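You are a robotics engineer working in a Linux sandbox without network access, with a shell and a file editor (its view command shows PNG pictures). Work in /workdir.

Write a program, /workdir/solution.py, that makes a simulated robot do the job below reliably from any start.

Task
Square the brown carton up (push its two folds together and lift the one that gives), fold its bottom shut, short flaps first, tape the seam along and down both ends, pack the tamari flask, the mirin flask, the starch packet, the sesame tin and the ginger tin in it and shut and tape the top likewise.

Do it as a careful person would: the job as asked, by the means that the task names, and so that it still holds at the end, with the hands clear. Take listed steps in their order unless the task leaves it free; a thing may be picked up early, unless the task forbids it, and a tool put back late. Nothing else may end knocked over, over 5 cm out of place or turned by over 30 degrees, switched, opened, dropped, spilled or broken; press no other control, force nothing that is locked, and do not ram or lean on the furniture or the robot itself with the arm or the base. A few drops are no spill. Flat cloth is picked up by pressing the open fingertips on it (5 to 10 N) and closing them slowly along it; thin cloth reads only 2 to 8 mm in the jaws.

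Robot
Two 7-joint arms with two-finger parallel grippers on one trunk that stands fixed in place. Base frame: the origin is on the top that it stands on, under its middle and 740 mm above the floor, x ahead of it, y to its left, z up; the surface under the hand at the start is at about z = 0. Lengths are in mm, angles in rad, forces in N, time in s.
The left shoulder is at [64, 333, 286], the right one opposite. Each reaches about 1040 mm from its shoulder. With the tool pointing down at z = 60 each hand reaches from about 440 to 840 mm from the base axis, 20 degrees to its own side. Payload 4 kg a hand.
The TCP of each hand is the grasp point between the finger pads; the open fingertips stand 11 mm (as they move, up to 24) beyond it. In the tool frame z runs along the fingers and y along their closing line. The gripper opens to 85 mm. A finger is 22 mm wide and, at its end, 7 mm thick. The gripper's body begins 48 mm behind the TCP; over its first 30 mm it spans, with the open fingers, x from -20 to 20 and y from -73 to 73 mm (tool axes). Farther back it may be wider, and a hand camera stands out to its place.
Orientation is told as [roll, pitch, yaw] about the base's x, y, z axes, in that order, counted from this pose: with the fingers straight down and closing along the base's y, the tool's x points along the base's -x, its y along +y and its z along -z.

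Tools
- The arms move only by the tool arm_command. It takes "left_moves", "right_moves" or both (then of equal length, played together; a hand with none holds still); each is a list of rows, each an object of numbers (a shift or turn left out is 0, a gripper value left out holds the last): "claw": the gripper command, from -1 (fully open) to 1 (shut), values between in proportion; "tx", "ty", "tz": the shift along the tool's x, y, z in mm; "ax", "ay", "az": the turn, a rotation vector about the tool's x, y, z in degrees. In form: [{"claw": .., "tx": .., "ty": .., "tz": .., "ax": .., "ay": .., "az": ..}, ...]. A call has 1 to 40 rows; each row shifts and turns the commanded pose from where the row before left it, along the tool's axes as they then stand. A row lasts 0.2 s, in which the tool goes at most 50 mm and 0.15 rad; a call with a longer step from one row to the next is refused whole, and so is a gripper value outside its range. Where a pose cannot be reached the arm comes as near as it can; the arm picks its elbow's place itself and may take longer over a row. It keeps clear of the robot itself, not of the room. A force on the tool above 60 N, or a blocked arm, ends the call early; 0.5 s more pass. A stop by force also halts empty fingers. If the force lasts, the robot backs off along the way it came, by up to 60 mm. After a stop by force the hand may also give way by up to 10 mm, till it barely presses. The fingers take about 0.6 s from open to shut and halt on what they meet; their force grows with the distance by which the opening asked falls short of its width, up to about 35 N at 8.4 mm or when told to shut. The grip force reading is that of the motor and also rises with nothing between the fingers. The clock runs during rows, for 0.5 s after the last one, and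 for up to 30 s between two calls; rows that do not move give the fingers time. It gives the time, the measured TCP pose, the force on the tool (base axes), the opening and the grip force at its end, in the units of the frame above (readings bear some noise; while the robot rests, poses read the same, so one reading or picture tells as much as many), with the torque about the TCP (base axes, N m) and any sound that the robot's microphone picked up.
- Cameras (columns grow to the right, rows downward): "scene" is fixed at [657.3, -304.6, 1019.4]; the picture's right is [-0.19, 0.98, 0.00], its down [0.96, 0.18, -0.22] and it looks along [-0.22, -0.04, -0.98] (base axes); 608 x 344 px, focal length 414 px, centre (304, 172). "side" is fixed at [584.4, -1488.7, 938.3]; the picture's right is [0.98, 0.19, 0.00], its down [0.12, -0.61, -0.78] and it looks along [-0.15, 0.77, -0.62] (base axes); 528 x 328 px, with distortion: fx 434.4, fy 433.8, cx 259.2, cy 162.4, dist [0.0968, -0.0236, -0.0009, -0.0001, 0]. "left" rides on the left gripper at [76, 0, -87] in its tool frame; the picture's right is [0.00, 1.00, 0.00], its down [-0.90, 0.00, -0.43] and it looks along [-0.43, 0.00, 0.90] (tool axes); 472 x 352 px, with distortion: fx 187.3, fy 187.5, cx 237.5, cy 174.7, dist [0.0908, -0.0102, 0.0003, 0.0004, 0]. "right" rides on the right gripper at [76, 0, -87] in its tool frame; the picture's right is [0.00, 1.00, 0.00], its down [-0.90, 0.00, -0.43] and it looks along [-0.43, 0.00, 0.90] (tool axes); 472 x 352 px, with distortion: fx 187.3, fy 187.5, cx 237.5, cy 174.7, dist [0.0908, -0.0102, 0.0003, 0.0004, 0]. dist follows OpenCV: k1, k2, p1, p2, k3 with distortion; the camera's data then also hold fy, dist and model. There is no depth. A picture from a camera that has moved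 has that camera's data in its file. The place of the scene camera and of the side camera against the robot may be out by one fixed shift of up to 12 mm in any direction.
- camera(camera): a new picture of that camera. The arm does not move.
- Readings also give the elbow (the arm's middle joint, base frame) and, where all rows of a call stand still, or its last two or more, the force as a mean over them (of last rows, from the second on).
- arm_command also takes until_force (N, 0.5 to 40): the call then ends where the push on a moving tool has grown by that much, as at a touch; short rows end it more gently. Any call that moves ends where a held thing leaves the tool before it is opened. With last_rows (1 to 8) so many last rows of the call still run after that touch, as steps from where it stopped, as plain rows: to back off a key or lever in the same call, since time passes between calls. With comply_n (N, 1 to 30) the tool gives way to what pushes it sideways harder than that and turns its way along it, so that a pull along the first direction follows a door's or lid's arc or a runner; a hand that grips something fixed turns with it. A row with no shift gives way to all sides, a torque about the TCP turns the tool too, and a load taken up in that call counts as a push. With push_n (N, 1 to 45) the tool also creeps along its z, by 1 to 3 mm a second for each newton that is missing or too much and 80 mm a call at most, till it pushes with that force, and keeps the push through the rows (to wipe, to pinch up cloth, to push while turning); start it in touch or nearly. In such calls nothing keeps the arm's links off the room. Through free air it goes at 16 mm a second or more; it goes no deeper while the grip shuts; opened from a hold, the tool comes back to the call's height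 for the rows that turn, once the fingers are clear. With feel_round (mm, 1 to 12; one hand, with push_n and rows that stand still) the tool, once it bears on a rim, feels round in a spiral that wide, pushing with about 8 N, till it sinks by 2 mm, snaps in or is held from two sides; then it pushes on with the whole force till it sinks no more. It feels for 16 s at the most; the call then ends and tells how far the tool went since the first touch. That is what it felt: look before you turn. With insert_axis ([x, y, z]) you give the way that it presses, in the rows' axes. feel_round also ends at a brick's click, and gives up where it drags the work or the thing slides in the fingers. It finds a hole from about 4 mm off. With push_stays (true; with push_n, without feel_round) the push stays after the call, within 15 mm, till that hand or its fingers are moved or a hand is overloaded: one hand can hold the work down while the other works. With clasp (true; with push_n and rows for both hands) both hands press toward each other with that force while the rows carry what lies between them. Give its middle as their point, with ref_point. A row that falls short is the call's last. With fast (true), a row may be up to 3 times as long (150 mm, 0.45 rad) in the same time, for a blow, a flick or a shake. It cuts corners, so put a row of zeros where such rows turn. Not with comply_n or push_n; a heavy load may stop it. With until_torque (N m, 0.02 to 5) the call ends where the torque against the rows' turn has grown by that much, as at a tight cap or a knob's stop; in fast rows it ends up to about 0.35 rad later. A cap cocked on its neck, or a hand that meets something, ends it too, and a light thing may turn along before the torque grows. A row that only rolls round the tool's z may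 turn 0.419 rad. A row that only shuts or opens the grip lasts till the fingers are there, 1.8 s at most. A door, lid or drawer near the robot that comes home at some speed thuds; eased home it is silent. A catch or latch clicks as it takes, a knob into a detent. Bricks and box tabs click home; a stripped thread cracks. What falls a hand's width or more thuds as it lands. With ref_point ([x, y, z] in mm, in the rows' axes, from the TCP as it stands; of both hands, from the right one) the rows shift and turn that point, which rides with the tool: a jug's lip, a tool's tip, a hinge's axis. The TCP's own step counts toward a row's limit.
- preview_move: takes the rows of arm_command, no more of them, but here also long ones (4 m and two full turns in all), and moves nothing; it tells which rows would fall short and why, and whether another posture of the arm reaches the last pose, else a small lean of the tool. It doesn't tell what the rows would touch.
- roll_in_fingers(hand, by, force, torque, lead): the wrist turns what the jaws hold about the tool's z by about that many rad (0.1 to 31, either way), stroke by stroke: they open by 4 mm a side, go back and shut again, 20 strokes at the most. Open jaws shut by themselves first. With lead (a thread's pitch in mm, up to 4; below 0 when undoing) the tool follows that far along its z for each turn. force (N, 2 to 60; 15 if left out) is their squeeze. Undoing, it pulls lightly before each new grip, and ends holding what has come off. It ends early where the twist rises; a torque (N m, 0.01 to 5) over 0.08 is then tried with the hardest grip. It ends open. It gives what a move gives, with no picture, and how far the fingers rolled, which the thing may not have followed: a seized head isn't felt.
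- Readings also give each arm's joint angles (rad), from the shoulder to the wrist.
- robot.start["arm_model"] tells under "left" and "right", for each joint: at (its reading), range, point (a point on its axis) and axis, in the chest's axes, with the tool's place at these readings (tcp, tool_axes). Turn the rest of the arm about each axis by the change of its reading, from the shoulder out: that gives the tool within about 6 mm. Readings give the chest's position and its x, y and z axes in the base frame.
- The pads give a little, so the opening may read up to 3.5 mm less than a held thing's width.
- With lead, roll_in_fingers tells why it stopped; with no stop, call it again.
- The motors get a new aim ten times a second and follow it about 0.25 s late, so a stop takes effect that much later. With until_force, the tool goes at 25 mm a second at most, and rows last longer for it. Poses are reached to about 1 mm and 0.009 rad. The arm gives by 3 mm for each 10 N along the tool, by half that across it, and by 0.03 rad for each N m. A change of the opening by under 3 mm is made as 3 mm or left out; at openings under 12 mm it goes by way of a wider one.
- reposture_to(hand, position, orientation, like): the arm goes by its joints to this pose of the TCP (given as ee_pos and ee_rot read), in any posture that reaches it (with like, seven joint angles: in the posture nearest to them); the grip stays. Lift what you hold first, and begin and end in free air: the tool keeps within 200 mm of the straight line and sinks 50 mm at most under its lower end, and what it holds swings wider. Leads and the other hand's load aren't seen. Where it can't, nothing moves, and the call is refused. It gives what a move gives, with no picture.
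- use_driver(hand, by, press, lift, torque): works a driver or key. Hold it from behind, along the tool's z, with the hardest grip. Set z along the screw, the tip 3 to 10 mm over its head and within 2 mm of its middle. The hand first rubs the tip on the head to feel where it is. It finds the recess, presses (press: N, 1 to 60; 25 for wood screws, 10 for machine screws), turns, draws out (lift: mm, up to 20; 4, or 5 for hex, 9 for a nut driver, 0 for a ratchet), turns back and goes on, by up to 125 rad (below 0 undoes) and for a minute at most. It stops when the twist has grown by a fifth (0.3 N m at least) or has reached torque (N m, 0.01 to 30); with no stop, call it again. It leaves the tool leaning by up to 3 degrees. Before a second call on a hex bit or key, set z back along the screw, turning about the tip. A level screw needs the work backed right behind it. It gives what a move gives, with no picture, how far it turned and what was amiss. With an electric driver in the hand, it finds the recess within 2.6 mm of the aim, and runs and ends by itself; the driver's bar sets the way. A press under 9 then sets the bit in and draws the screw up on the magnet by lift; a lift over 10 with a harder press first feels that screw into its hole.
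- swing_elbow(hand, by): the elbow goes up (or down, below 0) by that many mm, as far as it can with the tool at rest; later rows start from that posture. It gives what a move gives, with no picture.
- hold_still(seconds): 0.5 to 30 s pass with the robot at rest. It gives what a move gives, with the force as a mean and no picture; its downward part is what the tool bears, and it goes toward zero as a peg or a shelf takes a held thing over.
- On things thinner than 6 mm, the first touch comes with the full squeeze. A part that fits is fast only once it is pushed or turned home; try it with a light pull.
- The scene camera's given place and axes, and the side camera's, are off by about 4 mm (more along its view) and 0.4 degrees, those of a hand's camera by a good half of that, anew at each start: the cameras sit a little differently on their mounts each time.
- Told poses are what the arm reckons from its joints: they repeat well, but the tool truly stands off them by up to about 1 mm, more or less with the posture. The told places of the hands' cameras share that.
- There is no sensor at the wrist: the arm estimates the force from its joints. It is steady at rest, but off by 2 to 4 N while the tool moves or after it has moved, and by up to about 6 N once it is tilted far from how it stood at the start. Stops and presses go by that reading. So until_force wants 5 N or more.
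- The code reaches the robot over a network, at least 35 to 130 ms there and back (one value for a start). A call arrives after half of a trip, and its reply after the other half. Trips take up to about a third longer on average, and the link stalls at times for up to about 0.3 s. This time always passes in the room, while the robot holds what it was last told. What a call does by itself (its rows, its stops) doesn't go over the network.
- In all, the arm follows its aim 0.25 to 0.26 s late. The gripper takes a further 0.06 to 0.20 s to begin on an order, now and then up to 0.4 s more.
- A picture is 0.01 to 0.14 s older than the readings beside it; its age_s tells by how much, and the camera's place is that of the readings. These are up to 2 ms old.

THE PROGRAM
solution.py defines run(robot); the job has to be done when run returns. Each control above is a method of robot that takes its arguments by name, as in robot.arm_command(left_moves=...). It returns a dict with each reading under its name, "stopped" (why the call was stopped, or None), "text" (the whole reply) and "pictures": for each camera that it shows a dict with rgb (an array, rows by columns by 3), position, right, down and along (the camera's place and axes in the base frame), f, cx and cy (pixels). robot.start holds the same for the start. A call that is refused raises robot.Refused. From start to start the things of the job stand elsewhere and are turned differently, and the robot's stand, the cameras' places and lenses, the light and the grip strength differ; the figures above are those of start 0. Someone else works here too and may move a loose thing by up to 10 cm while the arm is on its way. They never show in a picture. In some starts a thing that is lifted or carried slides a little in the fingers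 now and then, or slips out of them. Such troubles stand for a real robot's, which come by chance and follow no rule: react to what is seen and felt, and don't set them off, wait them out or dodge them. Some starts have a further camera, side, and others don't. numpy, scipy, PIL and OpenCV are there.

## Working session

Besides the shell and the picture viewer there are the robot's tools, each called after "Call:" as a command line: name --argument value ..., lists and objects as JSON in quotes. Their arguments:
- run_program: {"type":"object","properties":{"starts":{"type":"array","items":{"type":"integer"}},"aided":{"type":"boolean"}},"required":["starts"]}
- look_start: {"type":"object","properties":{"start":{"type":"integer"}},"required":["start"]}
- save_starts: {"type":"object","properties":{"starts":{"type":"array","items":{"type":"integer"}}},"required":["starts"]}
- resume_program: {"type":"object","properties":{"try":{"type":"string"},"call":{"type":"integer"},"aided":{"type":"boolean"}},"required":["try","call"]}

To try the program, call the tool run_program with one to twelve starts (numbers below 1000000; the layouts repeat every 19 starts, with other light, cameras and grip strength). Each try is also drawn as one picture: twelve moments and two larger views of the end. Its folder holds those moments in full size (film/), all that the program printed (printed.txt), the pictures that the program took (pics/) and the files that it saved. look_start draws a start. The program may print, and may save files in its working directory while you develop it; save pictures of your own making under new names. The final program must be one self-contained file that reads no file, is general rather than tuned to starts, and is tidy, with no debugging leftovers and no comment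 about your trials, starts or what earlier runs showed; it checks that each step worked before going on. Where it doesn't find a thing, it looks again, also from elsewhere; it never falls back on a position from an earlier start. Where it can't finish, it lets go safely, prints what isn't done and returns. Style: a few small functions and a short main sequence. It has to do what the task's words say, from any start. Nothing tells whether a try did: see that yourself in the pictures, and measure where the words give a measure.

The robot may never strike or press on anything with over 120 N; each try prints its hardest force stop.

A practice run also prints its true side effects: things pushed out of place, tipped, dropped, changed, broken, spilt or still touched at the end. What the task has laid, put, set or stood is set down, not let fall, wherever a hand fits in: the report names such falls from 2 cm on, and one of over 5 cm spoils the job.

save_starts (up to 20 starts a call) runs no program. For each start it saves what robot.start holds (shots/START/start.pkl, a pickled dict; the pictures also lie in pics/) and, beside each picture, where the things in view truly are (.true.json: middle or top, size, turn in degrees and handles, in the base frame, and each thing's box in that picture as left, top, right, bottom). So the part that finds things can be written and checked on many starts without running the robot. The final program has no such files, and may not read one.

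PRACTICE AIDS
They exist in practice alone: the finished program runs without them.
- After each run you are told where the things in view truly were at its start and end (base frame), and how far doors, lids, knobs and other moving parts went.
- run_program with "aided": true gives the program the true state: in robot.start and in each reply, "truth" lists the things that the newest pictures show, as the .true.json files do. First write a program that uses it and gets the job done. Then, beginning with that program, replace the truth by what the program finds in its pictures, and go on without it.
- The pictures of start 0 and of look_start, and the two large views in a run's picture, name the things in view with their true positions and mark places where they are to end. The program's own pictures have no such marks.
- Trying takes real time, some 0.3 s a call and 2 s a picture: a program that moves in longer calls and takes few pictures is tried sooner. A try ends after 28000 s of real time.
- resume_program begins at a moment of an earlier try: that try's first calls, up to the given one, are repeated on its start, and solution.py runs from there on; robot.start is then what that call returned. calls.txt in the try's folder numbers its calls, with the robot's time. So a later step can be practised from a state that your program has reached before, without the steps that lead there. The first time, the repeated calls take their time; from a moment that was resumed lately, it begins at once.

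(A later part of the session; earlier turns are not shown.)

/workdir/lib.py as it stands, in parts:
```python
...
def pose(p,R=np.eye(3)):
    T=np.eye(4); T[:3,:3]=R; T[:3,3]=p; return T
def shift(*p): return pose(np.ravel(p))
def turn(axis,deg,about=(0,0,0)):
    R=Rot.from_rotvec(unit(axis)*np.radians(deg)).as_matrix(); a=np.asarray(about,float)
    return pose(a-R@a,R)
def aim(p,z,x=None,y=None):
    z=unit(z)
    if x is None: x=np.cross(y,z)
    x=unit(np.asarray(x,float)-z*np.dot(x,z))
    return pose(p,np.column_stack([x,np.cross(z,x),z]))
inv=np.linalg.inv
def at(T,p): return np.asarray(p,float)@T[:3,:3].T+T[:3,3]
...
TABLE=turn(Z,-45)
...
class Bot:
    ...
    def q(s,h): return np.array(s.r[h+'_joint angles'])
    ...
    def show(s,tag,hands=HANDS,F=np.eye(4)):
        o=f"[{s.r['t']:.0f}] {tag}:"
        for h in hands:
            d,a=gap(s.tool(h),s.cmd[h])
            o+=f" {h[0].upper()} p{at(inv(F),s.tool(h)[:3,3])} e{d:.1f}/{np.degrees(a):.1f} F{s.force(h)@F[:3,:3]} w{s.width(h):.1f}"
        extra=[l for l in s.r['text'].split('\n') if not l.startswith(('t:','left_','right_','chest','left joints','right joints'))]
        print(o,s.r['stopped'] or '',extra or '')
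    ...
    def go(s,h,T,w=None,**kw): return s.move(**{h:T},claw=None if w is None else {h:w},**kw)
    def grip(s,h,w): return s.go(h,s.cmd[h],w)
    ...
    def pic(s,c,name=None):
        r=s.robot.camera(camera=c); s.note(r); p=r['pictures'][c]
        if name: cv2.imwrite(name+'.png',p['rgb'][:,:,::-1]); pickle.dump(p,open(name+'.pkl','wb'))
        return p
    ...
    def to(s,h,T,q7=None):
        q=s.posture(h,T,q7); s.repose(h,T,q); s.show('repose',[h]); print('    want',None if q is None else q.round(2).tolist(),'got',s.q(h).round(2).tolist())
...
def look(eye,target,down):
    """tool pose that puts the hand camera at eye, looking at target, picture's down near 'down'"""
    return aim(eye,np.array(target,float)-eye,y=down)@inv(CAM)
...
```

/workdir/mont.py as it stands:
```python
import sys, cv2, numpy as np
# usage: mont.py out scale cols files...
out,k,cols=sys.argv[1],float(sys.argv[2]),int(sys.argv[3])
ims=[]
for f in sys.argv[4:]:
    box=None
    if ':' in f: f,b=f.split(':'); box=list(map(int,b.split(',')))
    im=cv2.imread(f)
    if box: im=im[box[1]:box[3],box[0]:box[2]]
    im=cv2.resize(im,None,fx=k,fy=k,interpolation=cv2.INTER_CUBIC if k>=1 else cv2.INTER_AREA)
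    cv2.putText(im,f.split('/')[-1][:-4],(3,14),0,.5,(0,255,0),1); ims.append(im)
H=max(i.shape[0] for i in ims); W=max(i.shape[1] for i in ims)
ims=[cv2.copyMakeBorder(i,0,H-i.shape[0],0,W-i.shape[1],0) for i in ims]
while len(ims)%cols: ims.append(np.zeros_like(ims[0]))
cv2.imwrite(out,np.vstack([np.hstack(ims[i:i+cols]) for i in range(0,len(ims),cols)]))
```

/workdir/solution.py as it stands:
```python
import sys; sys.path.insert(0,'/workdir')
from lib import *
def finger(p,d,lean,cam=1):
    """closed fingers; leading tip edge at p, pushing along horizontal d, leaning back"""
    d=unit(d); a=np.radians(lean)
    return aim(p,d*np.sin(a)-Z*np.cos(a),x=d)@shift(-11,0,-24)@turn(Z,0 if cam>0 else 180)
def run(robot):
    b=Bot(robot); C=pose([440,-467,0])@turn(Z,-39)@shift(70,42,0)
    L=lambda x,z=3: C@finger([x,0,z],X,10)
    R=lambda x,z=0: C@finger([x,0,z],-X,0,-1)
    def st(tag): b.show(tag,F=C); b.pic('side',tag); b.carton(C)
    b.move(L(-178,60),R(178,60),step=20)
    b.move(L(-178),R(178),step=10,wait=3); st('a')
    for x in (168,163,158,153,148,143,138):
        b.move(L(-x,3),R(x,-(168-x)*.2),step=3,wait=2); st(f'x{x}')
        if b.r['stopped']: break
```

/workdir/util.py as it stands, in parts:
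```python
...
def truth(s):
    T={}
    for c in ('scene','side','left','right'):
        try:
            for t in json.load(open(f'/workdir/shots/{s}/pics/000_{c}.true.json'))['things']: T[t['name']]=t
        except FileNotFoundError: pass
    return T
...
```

```bash
cd /workdir; ls runs v start0/pics; ls runs/013_start9 runs/013_start9/pics | head -50; cat runs/013_start9/printed.txt
```

```text
runs:
002_start1
003_start1
004_start1
005_start1
006_start1
007_start9
008_start7
009_start7
010_start7
011_start9
012_start9
013_start9

start0/pics:
000_left.json
000_left.png
000_right.json
000_right.png
000_scene.json
000_scene.png
000_side.json
000_side.png

v:
all_scene_a.png
all_scene_b.png
all_side_a.png
all_side_b.png
c1.png
c2.png
s0_left.png
s0_right.png
s0_scene.png
s0_side.png
s10_left.png
s10_right.png
s10_scene.png
s10_side.png
s11_left.png
s11_right.png
s11_scene.png
s11_side.png
s12_left.png
s12_right.png
s12_scene.png
s12_side.png
s13_left.png
s13_right.png
s13_scene.png
s13_side.png
s14_left.png
s14_right.png
s14_scene.png
s14_side.png
s15_left.png
s15_right.png
s15_scene.png
s15_side.png
s16_left.png
s16_right.png
s16_scene.png
s16_side.png
s17_left.png
s17_right.png
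s17_scene.png
s17_side.png
s18_left.png
s18_right.png
s18_scene.png
s18_side.png
s1_left.png
s1_right.png
s1_scene.png
s1_side.png
s2_left.png
s2_right.png
s2_scene.png
s2_side.png
s3_left.png
s3_right.png
s3_scene.png
s3_side.png
s4_left.png
s4_right.png
s4_scene.png
s4_side.png
s5_left.png
s5_right.png
s5_scene.png
s5_side.png
s6_left.png
s6_right.png
s6_scene.png
s6_side.png
s7_left.png
s7_right.png
s7_scene.png
s7_side.png
s8_left.png
s8_right.png
s8_scene.png
s8_side.png
s9_left.png
s9_right.png
s9_scene.png
s9_side.png
runs/013_start9:
a.pkl
a.png
calls.txt
film
film.png
pics
printed.txt
solution.py
x143.pkl
x143.png
x148.pkl
x148.png
x153.pkl
x153.png
x158.pkl
x158.png
x163.pkl
x163.png
x168.pkl
x168.png

runs/013_start9/pics:
009_side.json
009_side.png
012_side.json
012_side.png
014_side.json
014_side.png
016_side.json
016_side.png
018_side.json
018_side.png
021_side.json
021_side.png
023_side.json
023_side.png
[25] a: L p[-192.6   -0.    25.6] e0.9/0.4 F[-0.4  1.8  4. ] w0.0 R p[189.5   1.9  26.8] e3.4/0.4 F[0.8 2.4 5.6] w0.0  
   carton [-69.2  -0.1   2. ] [200.0, 96.0, 4.0] yaw -39.0 tilt 0  bbf=0 btf=0 bw=178 fbf=0 lbf=0 ltf=0 lw=2 rbf=-0
[27] x168: L p[-184.8   -0.1   25.4] e2.0/0.6 F[-5.9  2.5  4.8] w0.0 R p[180.7  -0.3  23.6] e1.8/0.4 F[4.2 0.5 0.1] w0.0  
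   carton [-70.6   0.    2. ] [200.0, 96.0, 4.0] yaw -39.0 tilt 0  bbf=0 btf=0 bw=178 ftf=0 lbf=0 ltf=0 lw=2 rbf=-0
[28] x163: L p[-184.1   -0.7   25.4] e6.2/0.9 F[-14.1   4.7   7.7] w0.0 R p[180.9  -1.1  26.8] e7.9/1.1 F[12.2  0.5  1. ] w0.0  
   carton [-69.9  -0.8   3. ] [200.0, 96.0, 4.0] yaw -39.0 tilt 0  bbf=0 btf=0 bw=178 fbf=0 lbf=0 ltf=0 lw=2 rbf=-0
[30] x158: L p[-182.6   -2.7   25.4] e10.0/1.5 F[-22.6   5.9  11. ] w0.0 R p[181.5  -2.3  27.7] e13.9/1.9 F[21.7 -0.7  0.3] w0.0  
   carton [-68.7  -2.3   3. ] [200.0, 96.0, 4.0] yaw -39.0 tilt 1  bbf=0 btf=0 bw=178 fbf=0 lbf=0 ltf=0 lw=2 rbf=-0
[32] x153: L p[-182.2   -3.9   25.8] e14.7/2.0 F[-29.9   6.2  13.1] w0.0 R p[181.5  -2.9  30.1] e19.9/2.7 F[28.6 -1.3 -0.5] w0.0  
   carton [-68.8  -3.7   3. ] [200.0, 96.0, 4.0] yaw -39.0 tilt 1  bbf=0 btf=0 bw=178 fbf=0 lbf=0 ltf=0 lw=2 rbf=-0
[33] x148: L p[-181.8   -4.2   26. ] e19.3/2.9 F[-30.3   3.6  13.8] w0.0 R p[181.5  -2.2  29.8] e24.6/3.6 F[30.5 -1.1  2. ] w0.0  
   carton [-68.8  -3.7   3. ] [200.0, 96.0, 4.0] yaw -39.0 tilt 1  bbf=0 btf=0 bw=178 fbf=0 lbf=0 ltf=0 lw=2 rbf=-0
[34] x143: L p[-181.7   -4.2   26. ] e24.1/3.0 F[-31.    2.3  13.7] w0.0 R p[181.4  -1.1  29.1] e29.2/4.3 F[30.2  0.   3. ] w0.0  
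   carton [-68.   -3.1   3. ] [200.0, 96.0, 4.0] yaw -38.0 tilt 1  bbf=0 btf=0 bw=178 ftf=0 lbf=0 ltf=0 lw=2 rbf=-0
[35] SHORT: L p[ 377.  -367.3   26. ] e0.0/0.0 F[-22.6  21.1  13.7] w0.0 R p[ 661.2 -593.1   28.9] e0.0/0.0 F[ 23.8 -18.7   3. ] w0.0  ['left hand out of reach, approached as far as the arm can: row 1 (row 1: joint 4 at its end (1 is at the shoulder); short by 5.0 mm and 0.0 rad)']
[[1.17, 1.5, -0.29, 0.04, 0.36, 1.51, -0.49], [-0.38, 1.03, 0.08, 1.08, -0.07, 0.94, -0.23]]
Traceback (most recent call last):
  File "solution.py", line 15, in run
    b.move(L(-x,3),R(x,-(168-x)*.2),step=3,wait=2); st(f'x{x}')
    ~~~~~~^^^^^^^^^^^^^^^^^^^^^^^^^^^^^^^^^^^^^^^^
  File "/workdir/lib.py", line 108, in move
    s.show('SHORT'); print([s.q(h).round(2).tolist() for h in seq]); raise RuntimeError('short')
                                                                     ^^^^^^^^^^^^^^^^^^^^^^^^^^^
RuntimeError: short
```

View /workdir/start0/pics/000_scene.png

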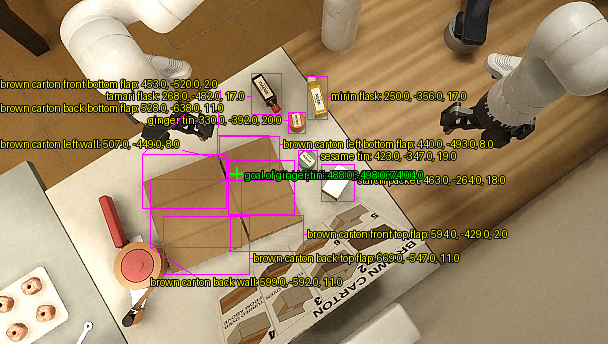

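```bash
cd /workdir; ls runs/00[2-6]*/*.png | grep -v film | tr '\n' ' '; cat runs/006_start1/solution.py; cat runs/006_start1/printed.txt | cut -c1-250; python -c "
from util import *
t=truth(1)
for k,v in t.items(): print(k,{a:b for a,b in v.items() if a not in('name','box')})
" | cut -c1-330
```

```text
runs/004_start1/a.png runs/004_start1/b.png runs/004_start1/c.png runs/004_start1/d.png runs/004_start1/e.png runs/005_start1/a.png runs/005_start1/b.png runs/006_start1/a.png runs/006_start1/b0.png runs/006_start1/b1.png runs/006_start1/b2.png import sys; sys.path.insert(0,'/workdir')
from lib import *
def run(robot):
    b=Bot(robot)
    b.pic('right','a'); g=b.truth['red tape gun']; print(g)
    Tg=pose(g['centre'])@turn(Z,g['yaw'])
    grasp=inv(Tg)@b.tool('right'); print(grasp.round(3).tolist())
    Tg=pose([430,-330,250])@turn(Z,90)
    b.go('right',Tg@grasp,step=30); b.show('gun'); 
    nose=at(Tg,[135,15,0]); print(nose)
    up=turn(Y,0)
    # from above
    for i,(eye,tg,dn) in enumerate([(nose+[0,-10,150],nose+[0,20,0],[0,1,0]),(nose+[0,70,130],nose+[0,40,0],[0,1,0]),(nose+[0,130,50],nose+[0,0,30],[0,0,1])]):
        T=look(eye,tg,dn)
        try:
            b.to('left',T); b.pic('left',f'b{i}'); print(b.truth['red tape gun'])
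        except robot.Refused as e: print(e)
{'name': 'red tape gun', 'centre': [693.0, -730.0, 215.0], 'size': [307.0, 125.0, 58.0], 'yaw': 46.0, 'tilt': 37, 'foot_top_z': [93.0, 338.0], 'handles': [[653.0, -796.0, 271.0]]}
[[0.987, 0.156, 0.028, -86.18], [0.158, -0.956, -0.247, -18.581], [-0.012, 0.248, -0.969, 55.7], [0.0, 0.0, 0.0, 1.0]]
[23] gun: L p[372.4 -53.8 337.8] e0.1/0.0 F[ 0.  -0.3  0.1] w85.1 R p[ 448.  -414.9  308.5] e3.1/1.0 F[-0.1 -0.5 -5.2] w22.0  
[ 415. -195.  250.]
[28] repose: L p[ 415.3 -152.5  297.1] e0.4/0.1 F[-1.6 -2.6  2. ] w85.1  
    want [0.74, 0.59, -0.21, 1.13, -0.04, 1.24, 0.67] got [0.74, 0.59, -0.21, 1.12, -0.04, 1.25, 0.67]
{'name': 'red tape gun', 'centre': [435.0, -339.0, 242.0], 'size': [307.0, 125.0, 58.0], 'yaw': 87.0, 'tilt': 43, 'foot_top_z': [107.0, 376.0], 'handles': [[448.0, -409.0, 305.0]]}
[31] repose: L p[ 414.8 -119.8  264.1] e0.5/0.3 F[-0.5 -2.7 -0.5] w85.1  
    want [0.57, 0.42, -0.08, 1.7, -0.77, 0.75, 1.45] got [0.55, 0.42, -0.12, 1.7, -0.74, 0.74, 1.42]
{'name': 'red tape gun', 'centre': [435.0, -339.0, 242.0], 'size': [307.0, 125.0, 58.0], 'yaw': 87.0, 'tilt': 43, 'foot_top_z': [107.0, 376.0], 'handles': [[448.0, -409.0, 305.0]]}
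[40] repose: L p[ 415.2 -179.5  313.7] e0.3/0.2 F[ 1.2 -0.6 -0.8] w85.1  
    want [0.62, 0.44, 0.01, 1.74, -1.3, 0.78, -1.27] got [0.64, 0.44, 0.03, 1.74, -1.31, 0.78, -1.26]
{'name': 'red tape gun', 'centre': [435.0, -339.0, 242.0], 'size': [307.0, 125.0, 58.0], 'yaw': 87.0, 'tilt': 43, 'foot_top_z': [107.0, 376.0], 'handles': [[448.0, -409.0, 305.0]]}
brown carton {'centre': [427.0, -583.0, 2.0], 'size': [200.0, 96.0, 4.0], 'yaw': -30.0, 'tilt': 0, 'foot_top_z': [0.0, 4.0]}
tamari flask {'centre': [279.0, -423.0, 17.0], 'size': [108.0, 33.0, 33.0], 'yaw': 156.0, 'tilt': 0, 'foot_top_z': [0.0, 33.0]}
brown carton inside {'top': [406.0, -619.0, 74.0], 'size': [188.0, 128.0], 'yaw': -30.0}
mirin flask {'centre': [372.0, -335.0, 17.0], 'size': [108.0, 33.0, 33.0], 'yaw': 154.0, 'tilt': 0, 'foot_top_z': [0.0, 33.0]}
starch packet {'centre': [532.0, -375.0, 18.0], 'size': [75.0, 45.0, 36.0], 'yaw': -147.0, 'tilt': 0, 'foot_top_z': [0.0, 36.0]}
sesame tin {'centre': [458.0, -278.0, 19.0], 'size': [45.0, 45.0, 38.0], 'yaw': -152.0, 'tilt': 0, 'foot_top_z': [0.0, 38.0]}
ginger tin {'centre': [243.0, -510.0, 20.0], 'size': [43.0, 43.0, 40.0], 'yaw': 68.0, 'tilt': 0, 'foot_top_z': [0.0, 40.0]}
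brown carton left bottom flap {'centre': [361.0, -636.0, 8.0], 'handles': [[366.0, -671.0, 9.0]], 'moves': 'turns', 'axis': [0.86, -0.51, 0.03], 'pivot': [379.0, -606.0, 8.0], 'now': 0.0, 'shut_open': [90.0, 0.0]}
brown carton left wall {'centre': [402.0, -568.0, 8.0], 'moves': 'turns', 'axis': [-0.51, -0.86, 0.0], 'pivot': [462.0, -603.0, 9.0], 'now': 2.0, 'shut_open': [90.0, 0.0]}
brown carton front bottom flap {'centre': [385.0, -655.0, 2.0], 'handles': [[343.0, -662.0, 2.0]], 'moves': 'turns', 'axis': [-0.86, 0.51, 0.0], 'pivot': [403.0, -624.0, 2.0], 'now': 0.0, 'shut_open': [90.0, 0.0]}
brown carton back bottom flap {'centre': [505.0, -726.0, 11.0], 'handles': [[520.0, -766.0, 11.0]], 'moves': 'turns', 'axis': [0.86, -0.51, 0.0], 'pivot': [524.0, -695.0, 11.0], 'now': 0.0, 'shut_open': [90.0, 0.0]}
brown carton back wall {'centre': [548.0, -654.0, 11.0], 'moves': 'turns', 'axis': [-0.51, -0.86, 0.0], 'pivot': [634.0, -705.0, 9.0], 'now': 178.0, 'shut_open': [90.0, 0.0]}
brown carton left top flap {'centre': [442.0, -499.0, 8.0], 'handles': [[456.0, -475.0, 8.0]], 'moves': 'turns', 'axis': [-0.86, 0.51, -0.03], 'pivot': [424.0, -529.0, 8.0], 'now': 0.0, 'shut_open': [90.0, 0.0]}
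brown carton front top flap {'centre': [470.0, -511.0, 2.0], 'handles': [[484.0, -487.0, 2.0]], 'moves': 'turns', 'axis': [0.86, -0.51, 0.0], 'pivot': [452.0, -541.0, 2.0], 'now': 0.0, 'shut_open': [90.0, 0.0]}
brown carton back top flap {'centre': [591.0, -582.0, 11.0], 'handles': [[604.0, -558.0, 11.0]], 'moves': 'turns', 'axis': [-0.86, 0.51, 0.0], 'pivot': [572.0, -612.0, 11.0], 'now': 0.0, 'shut_open': [90.0, 0.0]}
red tape gun {'centre': [701.0, -727.0, 29.0], 'size': [307.0, 125.0, 58.0], 'yaw': 45.0, 'tilt': 0, 'foot_top_z': [0.0, 58.0], 'handles': [[647.0, -805.0, 29.0]]}
```

```bash
cd /workdir; python mont.py v/c1.png 1.4 3 runs/004_start1/{a,b,c,d,e}.png runs/006_start1/b1.png
```

```text
(no output)
```

View /workdir/v/c1.png

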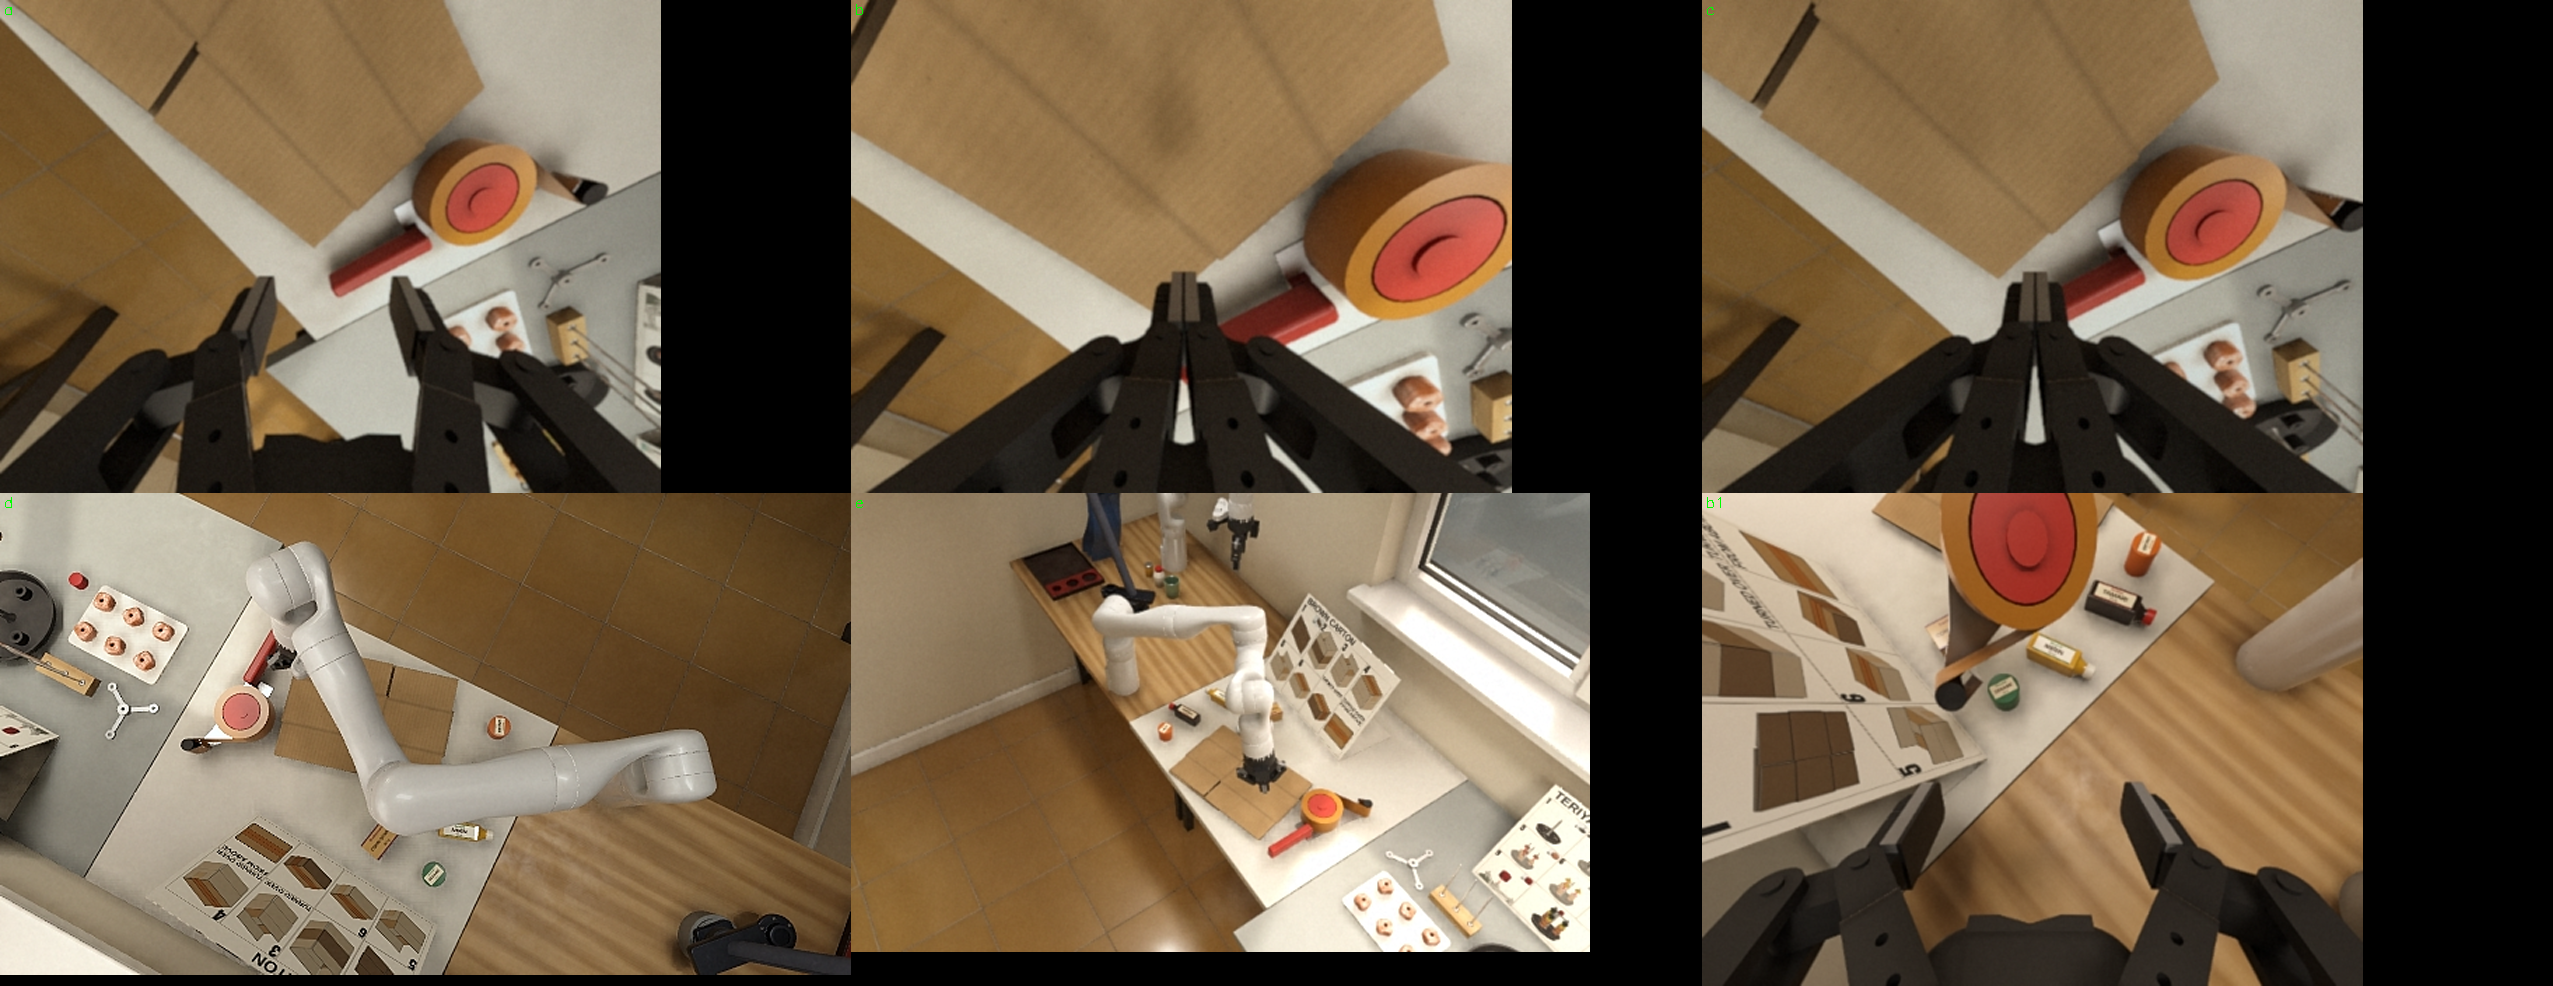

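```bash
cd /workdir; python -c "
from util import *
from lib import *
for s in range(19):
    t=truth(s); g=t['red tape gun']; G=inv(TABLE)@pose(g['centre'])@turn(Z,g['yaw'])
    h=at(G,[-42,-17,0]); base=at(inv(TABLE),[64,-333,286])
    d=(base-h)@G[:3,:3]
    c=t['brown carton inside']; C=inv(TABLE)@pose([*c['top'][:2],0])@turn(Z,c['yaw'])@shift(70,42,0)
    print(s,'grip',h[:2],'yaw',g['yaw']+45,'base in gun',d[:2],'dist %.0f'%np.hypot(*d[:2]),'| carton',C[:2,3],c['yaw']+45, t['brown carton left wall']['now'])
"; grep -h . runs/008_start7/calls.txt | head -30 | cut -c1-200
```

```text
1 7.2 s reposture_to
2 7.3 s camera
3 8.4 s arm_command
4 9.6 s arm_command
5 10.8 s arm_command
6 11.9 s arm_command
7 13.1 s arm_command
8 15.8 s arm_command
9 17.1 s arm_command
10 17.1 s camera
11 20.5 s reposture_to
12 20.5 s camera
13 26.0 s reposture_to
14 26.0 s cameraTraceback (most recent call last):
  File "<string>", line 5, in <module>
    t=truth(s); g=t['red tape gun']; G=inv(TABLE)@pose(g['centre'])@turn(Z,g['yaw'])
                  ~^^^^^^^^^^^^^^^^
KeyError: 'red tape gun'
```

```bash
cd /workdir; python -c "
from util import *
from lib import *
for s in range(19):
    t=truth(s); n=[k for k in t if 'gun' in k]
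    if not n: print(s,list(t)); continue
    g=t[n[0]]; G=inv(TABLE)@pose(g['centre'])@turn(Z,g['yaw'])
    h=at(G,[-42,-17,0]); base=at(inv(TABLE),[64,-333,286])
    d=(base-h)@G[:3,:3]
    c=t['brown carton inside']; C=inv(TABLE)@pose([*c['top'][:2],0])@turn(Z,c['yaw'])@shift(70,42,0)
    print(s,n,g['size'],'grip',h[:2],'yaw',g['yaw']+45,'base in gun',d[:2],'dist %.0f'%np.hypot(*d[:2]),'| carton',C[:2,3],c['yaw']+45, t['brown carton left wall']['now'])
"
```

```text
0 ['brown carton', 'tamari flask', 'brown carton inside', 'mirin flask', 'starch packet', 'sesame tin', 'ginger tin', 'brown carton back bottom flap', 'brown carton front bottom flap', 'brown carton left bottom flap', 'brown carton right bottom flap', 'brown carton back wall', 'brown carton left wall', 'brown carton right wall', 'brown carton back top flap', 'brown carton front top flap']
1 ['red tape gun'] [307.0, 125.0, 58.0] grip [1026.7  -60.4] yaw 90.0 base in gun [-129.8  746. ] dist 757 | carton [781.5 -91.9] 15.0 2.0
2 ['brown carton', 'tamari flask', 'brown carton inside', 'mirin flask', 'starch packet', 'sesame tin', 'ginger tin', 'brown carton left top flap', 'brown carton left wall', 'brown carton front top flap', 'brown carton left bottom flap', 'brown carton front bottom flap', 'brown carton back top flap', 'brown carton back wall', 'brown carton back bottom flap', 'brown carton right wall']
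3 ['brown carton', 'tamari flask', 'brown carton inside', 'mirin flask', 'starch packet', 'sesame tin', 'ginger tin', 'brown carton left wall', 'brown carton left bottom flap', 'brown carton left top flap', 'brown carton front bottom flap', 'brown carton front top flap', 'brown carton back wall', 'brown carton back bottom flap', 'brown carton back top flap', 'brown carton right wall']
4 ['brown carton', 'tamari flask', 'brown carton inside', 'mirin flask', 'starch packet', 'sesame tin', 'ginger tin', 'brown carton left wall', 'brown carton left top flap', 'brown carton left bottom flap', 'brown carton front top flap', 'brown carton front bottom flap', 'brown carton back wall', 'brown carton back top flap', 'brown carton back bottom flap', 'brown carton right wall']
5 ['tamari flask', 'brown carton inside', 'mirin flask', 'starch packet', 'sesame tin', 'ginger tin', 'brown carton left top flap', 'brown carton front top flap', 'brown carton left wall', 'brown carton back top flap', 'brown carton back wall', 'brown carton right top flap', 'brown carton left bottom flap', 'brown carton right wall', 'brown carton front bottom flap', 'brown carton back bottom flap']
6 ['brown carton', 'tamari flask', 'brown carton inside', 'mirin flask', 'starch packet', 'sesame tin', 'ginger tin', 'brown carton left top flap', 'brown carton front top flap', 'brown carton left wall', 'brown carton left bottom flap', 'brown carton back top flap', 'brown carton front bottom flap', 'brown carton back wall', 'brown carton right top flap', 'brown carton back bottom flap']
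7 ['brown carton', 'tamari flask', 'brown carton inside', 'mirin flask', 'starch packet', 'sesame tin', 'ginger tin', 'brown carton left wall', 'brown carton left top flap', 'brown carton left bottom flap', 'brown carton front top flap', 'brown carton front bottom flap', 'brown carton back wall', 'brown carton back top flap', 'brown carton back bottom flap', 'brown carton right wall']
8 ['brown carton', 'tamari flask', 'brown carton inside', 'mirin flask', 'starch packet', 'sesame tin', 'ginger tin', 'brown carton left top flap', 'brown carton front top flap', 'brown carton left wall', 'brown carton left bottom flap', 'brown carton front bottom flap', 'brown carton back top flap', 'brown carton back wall', 'brown carton back bottom flap', 'carton leaflet']
9 ['brown carton', 'tamari flask', 'brown carton inside', 'mirin flask', 'starch packet', 'sesame tin', 'ginger tin', 'brown carton left bottom flap', 'brown carton front bottom flap', 'brown carton left wall', 'brown carton back bottom flap', 'brown carton back wall', 'brown carton right bottom flap', 'carton leaflet', 'brown carton left top flap', 'brown carton front top flap']
10 ['brown carton', 'tamari flask', 'brown carton inside', 'mirin flask', 'starch packet', 'sesame tin', 'ginger tin', 'brown carton left top flap', 'brown carton left wall', 'brown carton front top flap', 'brown carton left bottom flap', 'brown carton front bottom flap', 'brown carton back top flap', 'brown carton back wall', 'brown carton right top flap', 'brown carton back bottom flap']
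11 ['brown carton', 'tamari flask', 'brown carton inside', 'mirin flask', 'starch packet', 'sesame tin', 'ginger tin', 'brown carton left wall', 'brown carton left bottom flap', 'brown carton front bottom flap', 'brown carton left top flap', 'brown carton front top flap', 'brown carton back wall', 'brown carton back bottom flap', 'brown carton back top flap', 'brown carton right wall']
12 ['brown carton', 'tamari flask', 'brown carton inside', 'mirin flask', 'starch packet', 'sesame tin', 'ginger tin', 'brown carton left top flap', 'brown carton front top flap', 'brown carton left wall', 'brown carton back top flap', 'brown carton left bottom flap', 'brown carton front bottom flap', 'brown carton back wall', 'brown carton right top flap', 'brown carton right wall']
13 ['brown carton', 'tamari flask', 'brown carton inside', 'mirin flask', 'starch packet', 'sesame tin', 'ginger tin', 'brown carton left bottom flap', 'brown carton front bottom flap', 'brown carton back bottom flap', 'brown carton left wall', 'brown carton right bottom flap', 'brown carton back wall', 'brown carton left top flap', 'brown carton right wall', 'brown carton front top flap']
14 ['red tape gun'] [307.0, 125.0, 58.0] grip [1066.3  -87.3] yaw 90.0 base in gun [-103.   785.6] dist 792 | carton [775.  -84.6] 0.0 2.0
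15 ['brown carton', 'tamari flask', 'brown carton inside', 'mirin flask', 'starch packet', 'sesame tin', 'ginger tin', 'brown carton left bottom flap', 'brown carton left wall', 'brown carton front bottom flap', 'brown carton left top flap', 'brown carton front top flap', 'brown carton back bottom flap', 'brown carton back wall', 'brown carton right bottom flap', 'brown carton back top flap']
16 ['tamari flask', 'brown carton inside', 'mirin flask', 'starch packet', 'sesame tin', 'ginger tin', 'brown carton left wall', 'brown carton left top flap', 'brown carton front top flap', 'brown carton back wall', 'brown carton back top flap', 'brown carton left bottom flap', 'brown carton front bottom flap', 'brown carton right wall', 'brown carton right top flap', 'brown carton back bottom flap']
17 ['tamari flask', 'brown carton inside', 'mirin flask', 'starch packet', 'sesame tin', 'ginger tin', 'brown carton left wall', 'brown carton left bottom flap', 'brown carton front bottom flap', 'brown carton left top flap', 'brown carton front top flap', 'brown carton back wall', 'brown carton back bottom flap', 'brown carton back top flap', 'brown carton right wall', 'brown carton right bottom flap']
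18 ['brown carton', 'tamari flask', 'brown carton inside', 'mirin flask', 'starch packet', 'sesame tin', 'ginger tin', 'brown carton left top flap', 'brown carton left wall', 'brown carton front top flap', 'brown carton left bottom flap', 'brown carton front bottom flap', 'brown carton back top flap', 'carton leaflet', 'brown carton back wall', 'brown carton back bottom flap']
```

```bash
cd /workdir; cat > solution.py <<'E'
import sys; sys.path.insert(0,'/workdir')
from lib import *
def run(robot):
    b=Bot(robot)
    G=pose([701,-727,29])@turn(Z,45)
    def hand(back,lean,x=-42): return shift(x,-17,0)@turn(X,-lean)@turn(Y,-back)@aim([0,0,0],-Z,x=X)
    H=hand(0,16)
    b.to('right',shift(0,0,100)@G@H); b.grip('right',48)
    b.go('right',shift(0,0,30)@G@H); b.go('right',G@H,step=10,wait=2); b.show('at')
    b.grip('right',0); b.show('gripped'); b.pic('right','a'); print(b.truth['red tape gun'])
    H=hand(0,0)
    b.go('right',shift(0,0,100)@b.cmd['right'],step=25); b.pic('right','b'); print(b.truth['red tape gun'])
    b.go('right',shift(-120,60,150)@b.cmd['right']); b.pic('right','c'); print(b.truth['red tape gun'])
    # upright, roller axis along u
    U=TABLE@aim([380,-20,330],X,x=Y)
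    b.go('right',U@H); b.show('up'); print(b.q('right').round(2).tolist());b.pic('right','d'); print(b.truth['red tape gun'])
    b.pic('side','e'); b.pic('scene','f')
E
```

```text
(no output)
```

Call:
run_program --starts '[1]' --aided true

```text
start 1: the program ran to its end; ended at 23 s after 14 calls; force stops 0; side effects: tape gun is still touched; picture: runs/014_start1/film.png
truly, at the start (base frame, mm): brown carton middle [427.0, -583.0, 2.0], turned -30.0 degrees; tamari flask middle [279.0, -423.0, 17.0], turned 156.0 degrees; brown carton inside top [406.0, -619.0, 74.0], turned -30.0 degrees; mirin flask middle [372.0, -335.0, 17.0], turned 154.0 degrees; starch packet middle [532.0, -375.0, 18.0], turned -147.0 degrees; sesame tin middle [458.0, -278.0, 19.0], turned -152.0 degrees; ginger tin middle [243.0, -510.0, 20.0], turned 68.0 degrees; brown carton left bottom flap middle [361.0, -636.0, 8.0], turned to 0.0 degrees (shut 90.0, open 0.0); brown carton left wall middle [402.0, -568.0, 8.0], turned to 2.0 degrees (shut 90.0, open 0.0); brown carton front bottom flap middle [385.0, -655.0, 2.0], turned to 0.0 degrees (shut 90.0, open 0.0); brown carton back bottom flap middle [505.0, -726.0, 11.0], turned to 0.0 degrees (shut 90.0, open 0.0); brown carton back wall middle [548.0, -654.0, 11.0], turned to 178.0 degrees (shut 90.0, open 0.0); brown carton left top flap middle [442.0, -499.0, 8.0], turned to 0.0 degrees (shut 90.0, open 0.0); brown carton front top flap middle [470.0, -511.0, 2.0], turned to 0.0 degrees (shut 90.0, open 0.0); brown carton back top flap middle [591.0, -582.0, 11.0], turned to 0.0 degrees (shut 90.0, open 0.0); red tape gun middle [701.0, -727.0, 29.0], turned 45.0 degrees
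truly, at the end (base frame, mm): brown carton middle [427.0, -583.0, 2.0], turned -30.0 degrees; tamari flask middle [279.0, -423.0, 17.0], turned 156.0 degrees; brown carton inside top [406.0, -619.0, 74.0], turned -30.0 degrees; mirin flask middle [372.0, -335.0, 17.0], turned 154.0 degrees; starch packet middle [532.0, -375.0, 18.0], turned -147.0 degrees; sesame tin middle [458.0, -278.0, 19.0], turned -152.0 degrees; ginger tin middle [243.0, -510.0, 20.0], turned 68.0 degrees; red tape gun middle [234.0, -259.0, 331.0], turned 84.0 degrees; brown carton left top flap middle [442.0, -499.0, 8.0], turned to 0.0 degrees (shut 90.0, open 0.0); brown carton left wall middle [402.0, -568.0, 8.0], turned to 2.0 degrees (shut 90.0, open 0.0); brown carton front top flap middle [470.0, -511.0, 2.0], turned to 0.0 degrees (shut 90.0, open 0.0)
truly, parts that move: brown carton left bottom flap turns from 90 (shut) to 0 (open) degrees: 0 at the start, 0 to 0 on the way, 0 at the end; brown carton left wall turns from 90 (shut) to 0 (open) degrees: 2 at the start, 2 to 2 on the way, 2 at the end; brown carton front bottom flap turns from 90 (shut) to 0 (open) degrees: 0 at the start, 0 to 0 on the way, 0 at the end; brown carton back bottom flap turns from 90 (shut) to 0 (open) degrees: 0 at the start, 0 to 0 on the way, 0 at the end; brown carton back wall turns from 90 (shut) to 0 (open) degrees: 178 at the start, 178 to 178 on the way, 178 at the end; brown carton left top flap turns from 90 (shut) to 0 (open) degrees: 0 at the start, 0 to 0 on the way, 0 at the end; brown carton front top flap turns from 90 (shut) to 0 (open) degrees: 0 at the start, 0 to 0 on the way, 0 at the end; brown carton back top flap turns from 90 (shut) to 0 (open) degrees: 0 at the start,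 0 to 0 on the way, 0 at the end
[11] repose: R p[ 683.2 -768.9  129.1] e0.2/0.4 F[-1.2  0.6  1.1] w85.1  
    want [-0.62, 1.08, -0.08, 0.69, 0.13, 1.11, 1.33] got [-0.62, 1.07, -0.1, 0.7, 0.16, 1.09, 1.32]
[15] at: L p[372.3 -53.7 337.9] e0.1/0.0 F[ 0.1 -0.1 -0.3] w85.1 R p[ 683.7 -768.6   32.9] e3.9/0.3 F[-2.2  1.5  6.1] w48.4  
[16] gripped: L p[372.3 -53.7 338. ] e0.2/0.0 F[-0.1 -0.3  0. ] w85.1 R p[ 684.3 -769.2   38.5] e9.6/0.4 F[-3.3  1.4  9.3] w26.8  
{'name': 'red tape gun', 'centre': [703.0, -728.0, 32.0], 'size': [307.0, 125.0, 58.0], 'yaw': 45.0, 'tilt': 9, 'foot_top_z': [-6.0, 70.0], 'handles': [[649.0, -806.0, 35.0]]}
{'name': 'red tape gun', 'centre': [709.0, -730.0, 95.0], 'size': [307.0, 125.0, 58.0], 'yaw': 33.0, 'tilt': 41, 'foot_top_z': [-35.0, 225.0], 'handles': [[658.0, -783.0, 155.0]]}
{'name': 'red tape gun', 'centre': [589.0, -671.0, 244.0], 'size': [307.0, 125.0, 58.0], 'yaw': 33.0, 'tilt': 42, 'foot_top_z': [112.0, 376.0], 'handles': [[539.0, -723.0, 305.0]]}
[23] up: L p[372.4 -53.8 337.9] e0.0/0.0 F[ 0.   0.  -0.1] w85.1 R p[ 224.9 -312.4  313.7] e0.7/0.4 F[ 3.2 -1.  -2. ] w22.0  
[-0.68, 0.78, -0.29, 1.9, -0.33, 1.96, 1.23]
{'name': 'red tape gun', 'centre': [234.0, -259.0, 331.0], 'size': [307.0, 125.0, 58.0], 'yaw': 84.0, 'tilt': 89, 'foot_top_z': [268.0, 394.0], 'handles': [[224.0, -352.0, 314.0]]}
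```

```bash
cd /workdir; cat > solution.py <<'E'
import sys; sys.path.insert(0,'/workdir')
from lib import *
def gun(b,cam='right'):
    g=b.truth['red tape gun']; print(g); return g
def run(robot):
    b=Bot(robot)
    H=shift(-42,-17,0)@turn(Y,-40)@aim([0,0,0],-Z,x=X)
    U=TABLE@aim([250,130,250],X,x=Y)
    b.go('right',U@H); b.show('up'); print(b.q('right').round(2).tolist());b.pic('right','d'); gun(b)
    for i,(eye,tg,dn) in enumerate([([135,-30,-125],[135,-30,0],[0,1,0]),([150,70,-30],[135,-30,0],[0,0,1]),([220,10,-60],[135,-30,0],[0,1,0])]):
        T=U@look(eye,tg,dn)
        try:
            b.to('left',T); b.pic('left',f'b{i}'); gun(b)
        except robot.Refused as e: print(e)
E
python mont.py v/c1.png 1.2 3 runs/014_start1/{a,b,c,d,e,f}.png; cat runs/014_start1/calls.txt | tail -4
```

```text
11 22.9 s arm_command
12 23.0 s camera
13 23.1 s camera
14 23.2 s camera
```

View /workdir/v/c1.png

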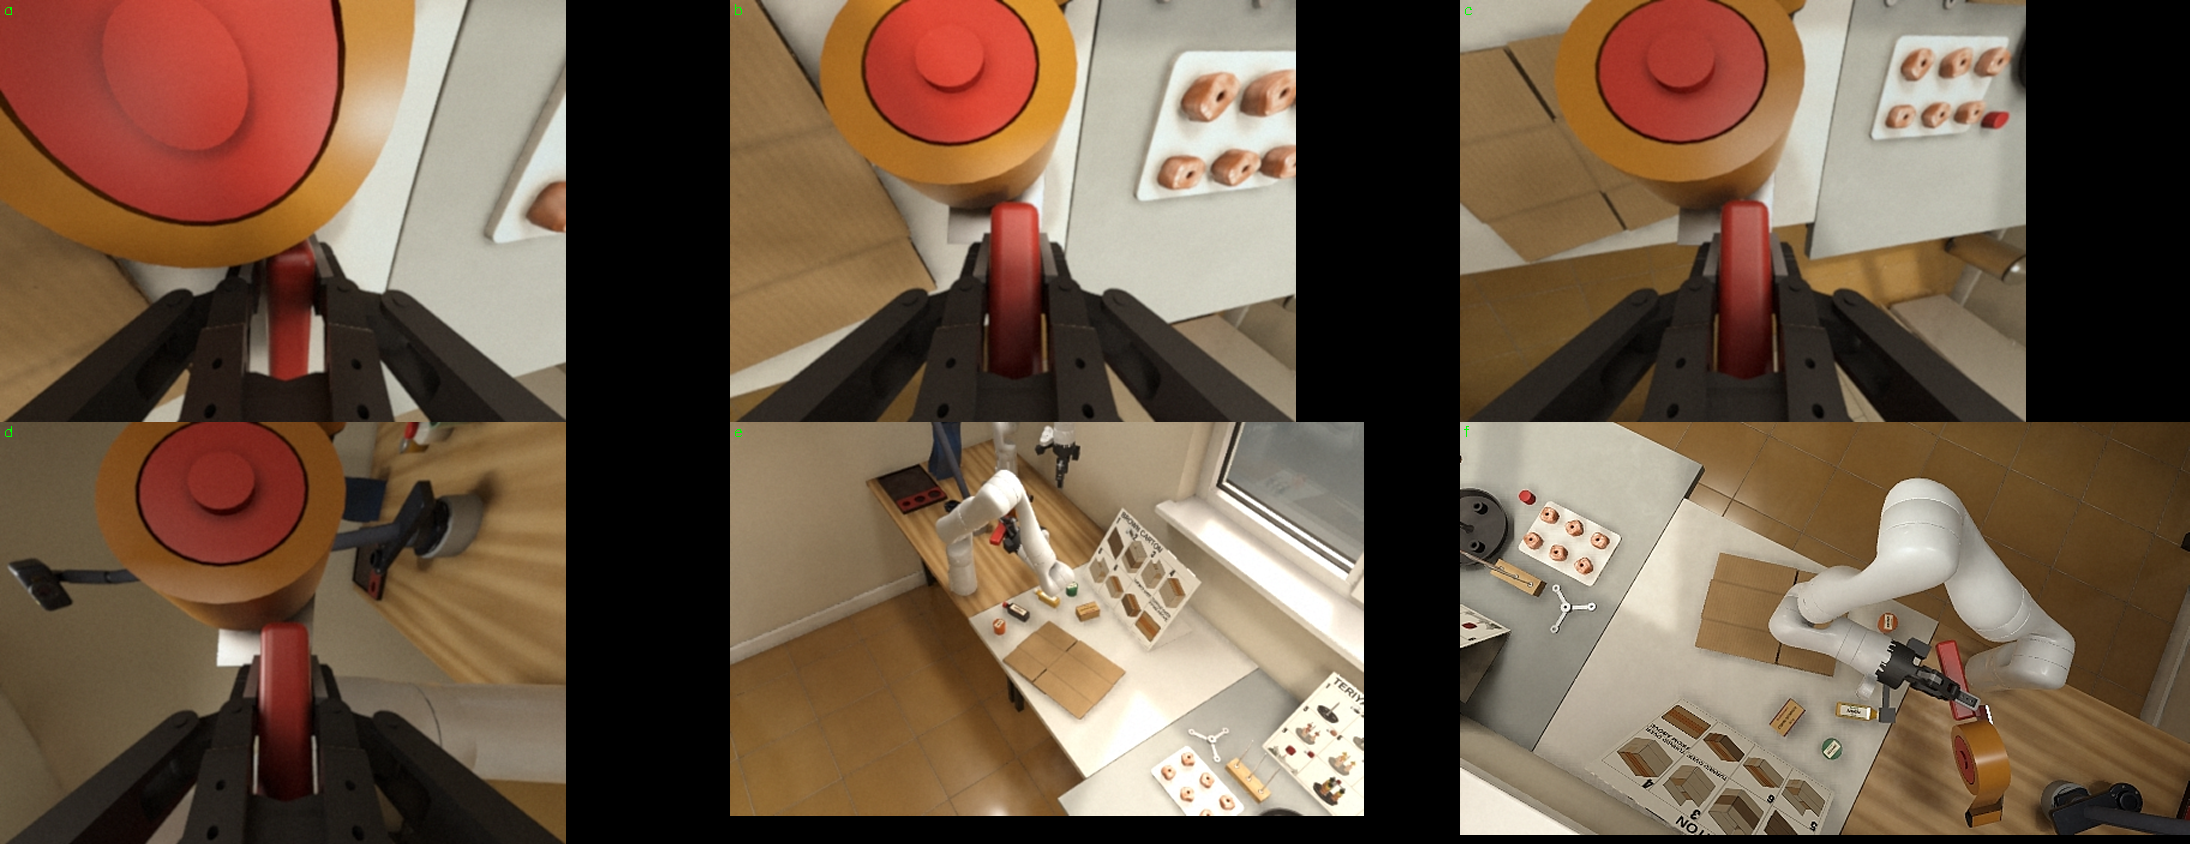

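```bash
cd /workdir; cat > solution.py <<'E'
import sys; sys.path.insert(0,'/workdir')
from lib import *
def gun(b,cam='right'):
    g=b.truth['red tape gun']; print(g); return g
def run(robot):
    b=Bot(robot)
    H=shift(-42,-17,0)@turn(Y,-40)@aim([0,0,0],-Z,x=X)
    U=pose([430,-200,120])@turn(Z,100)
    b.go('left',shift(0,150,0)@b.cmd['left'])
    b.go('right',[shift(130,-130,0)@b.cmd['right'],shift(0,0,150)@U@H,U@H]); b.show('up'); print(b.q('right').round(2).tolist());b.pic('right','d'); gun(b)
    for i,(eye,tg,dn) in enumerate([([135,-40,140],[135,-40,0],[1,0,0]),([140,10,110],[135,-30,0],[1,0,0]),([190,-30,110],[135,-30,0],[0,1,0])]):
        T=U@look(eye,tg,dn)
        try:
            b.to('left',T); b.pic('left',f'b{i}'); gun(b)
        except robot.Refused as e: print(e)
E
```

```text
(no output)
```

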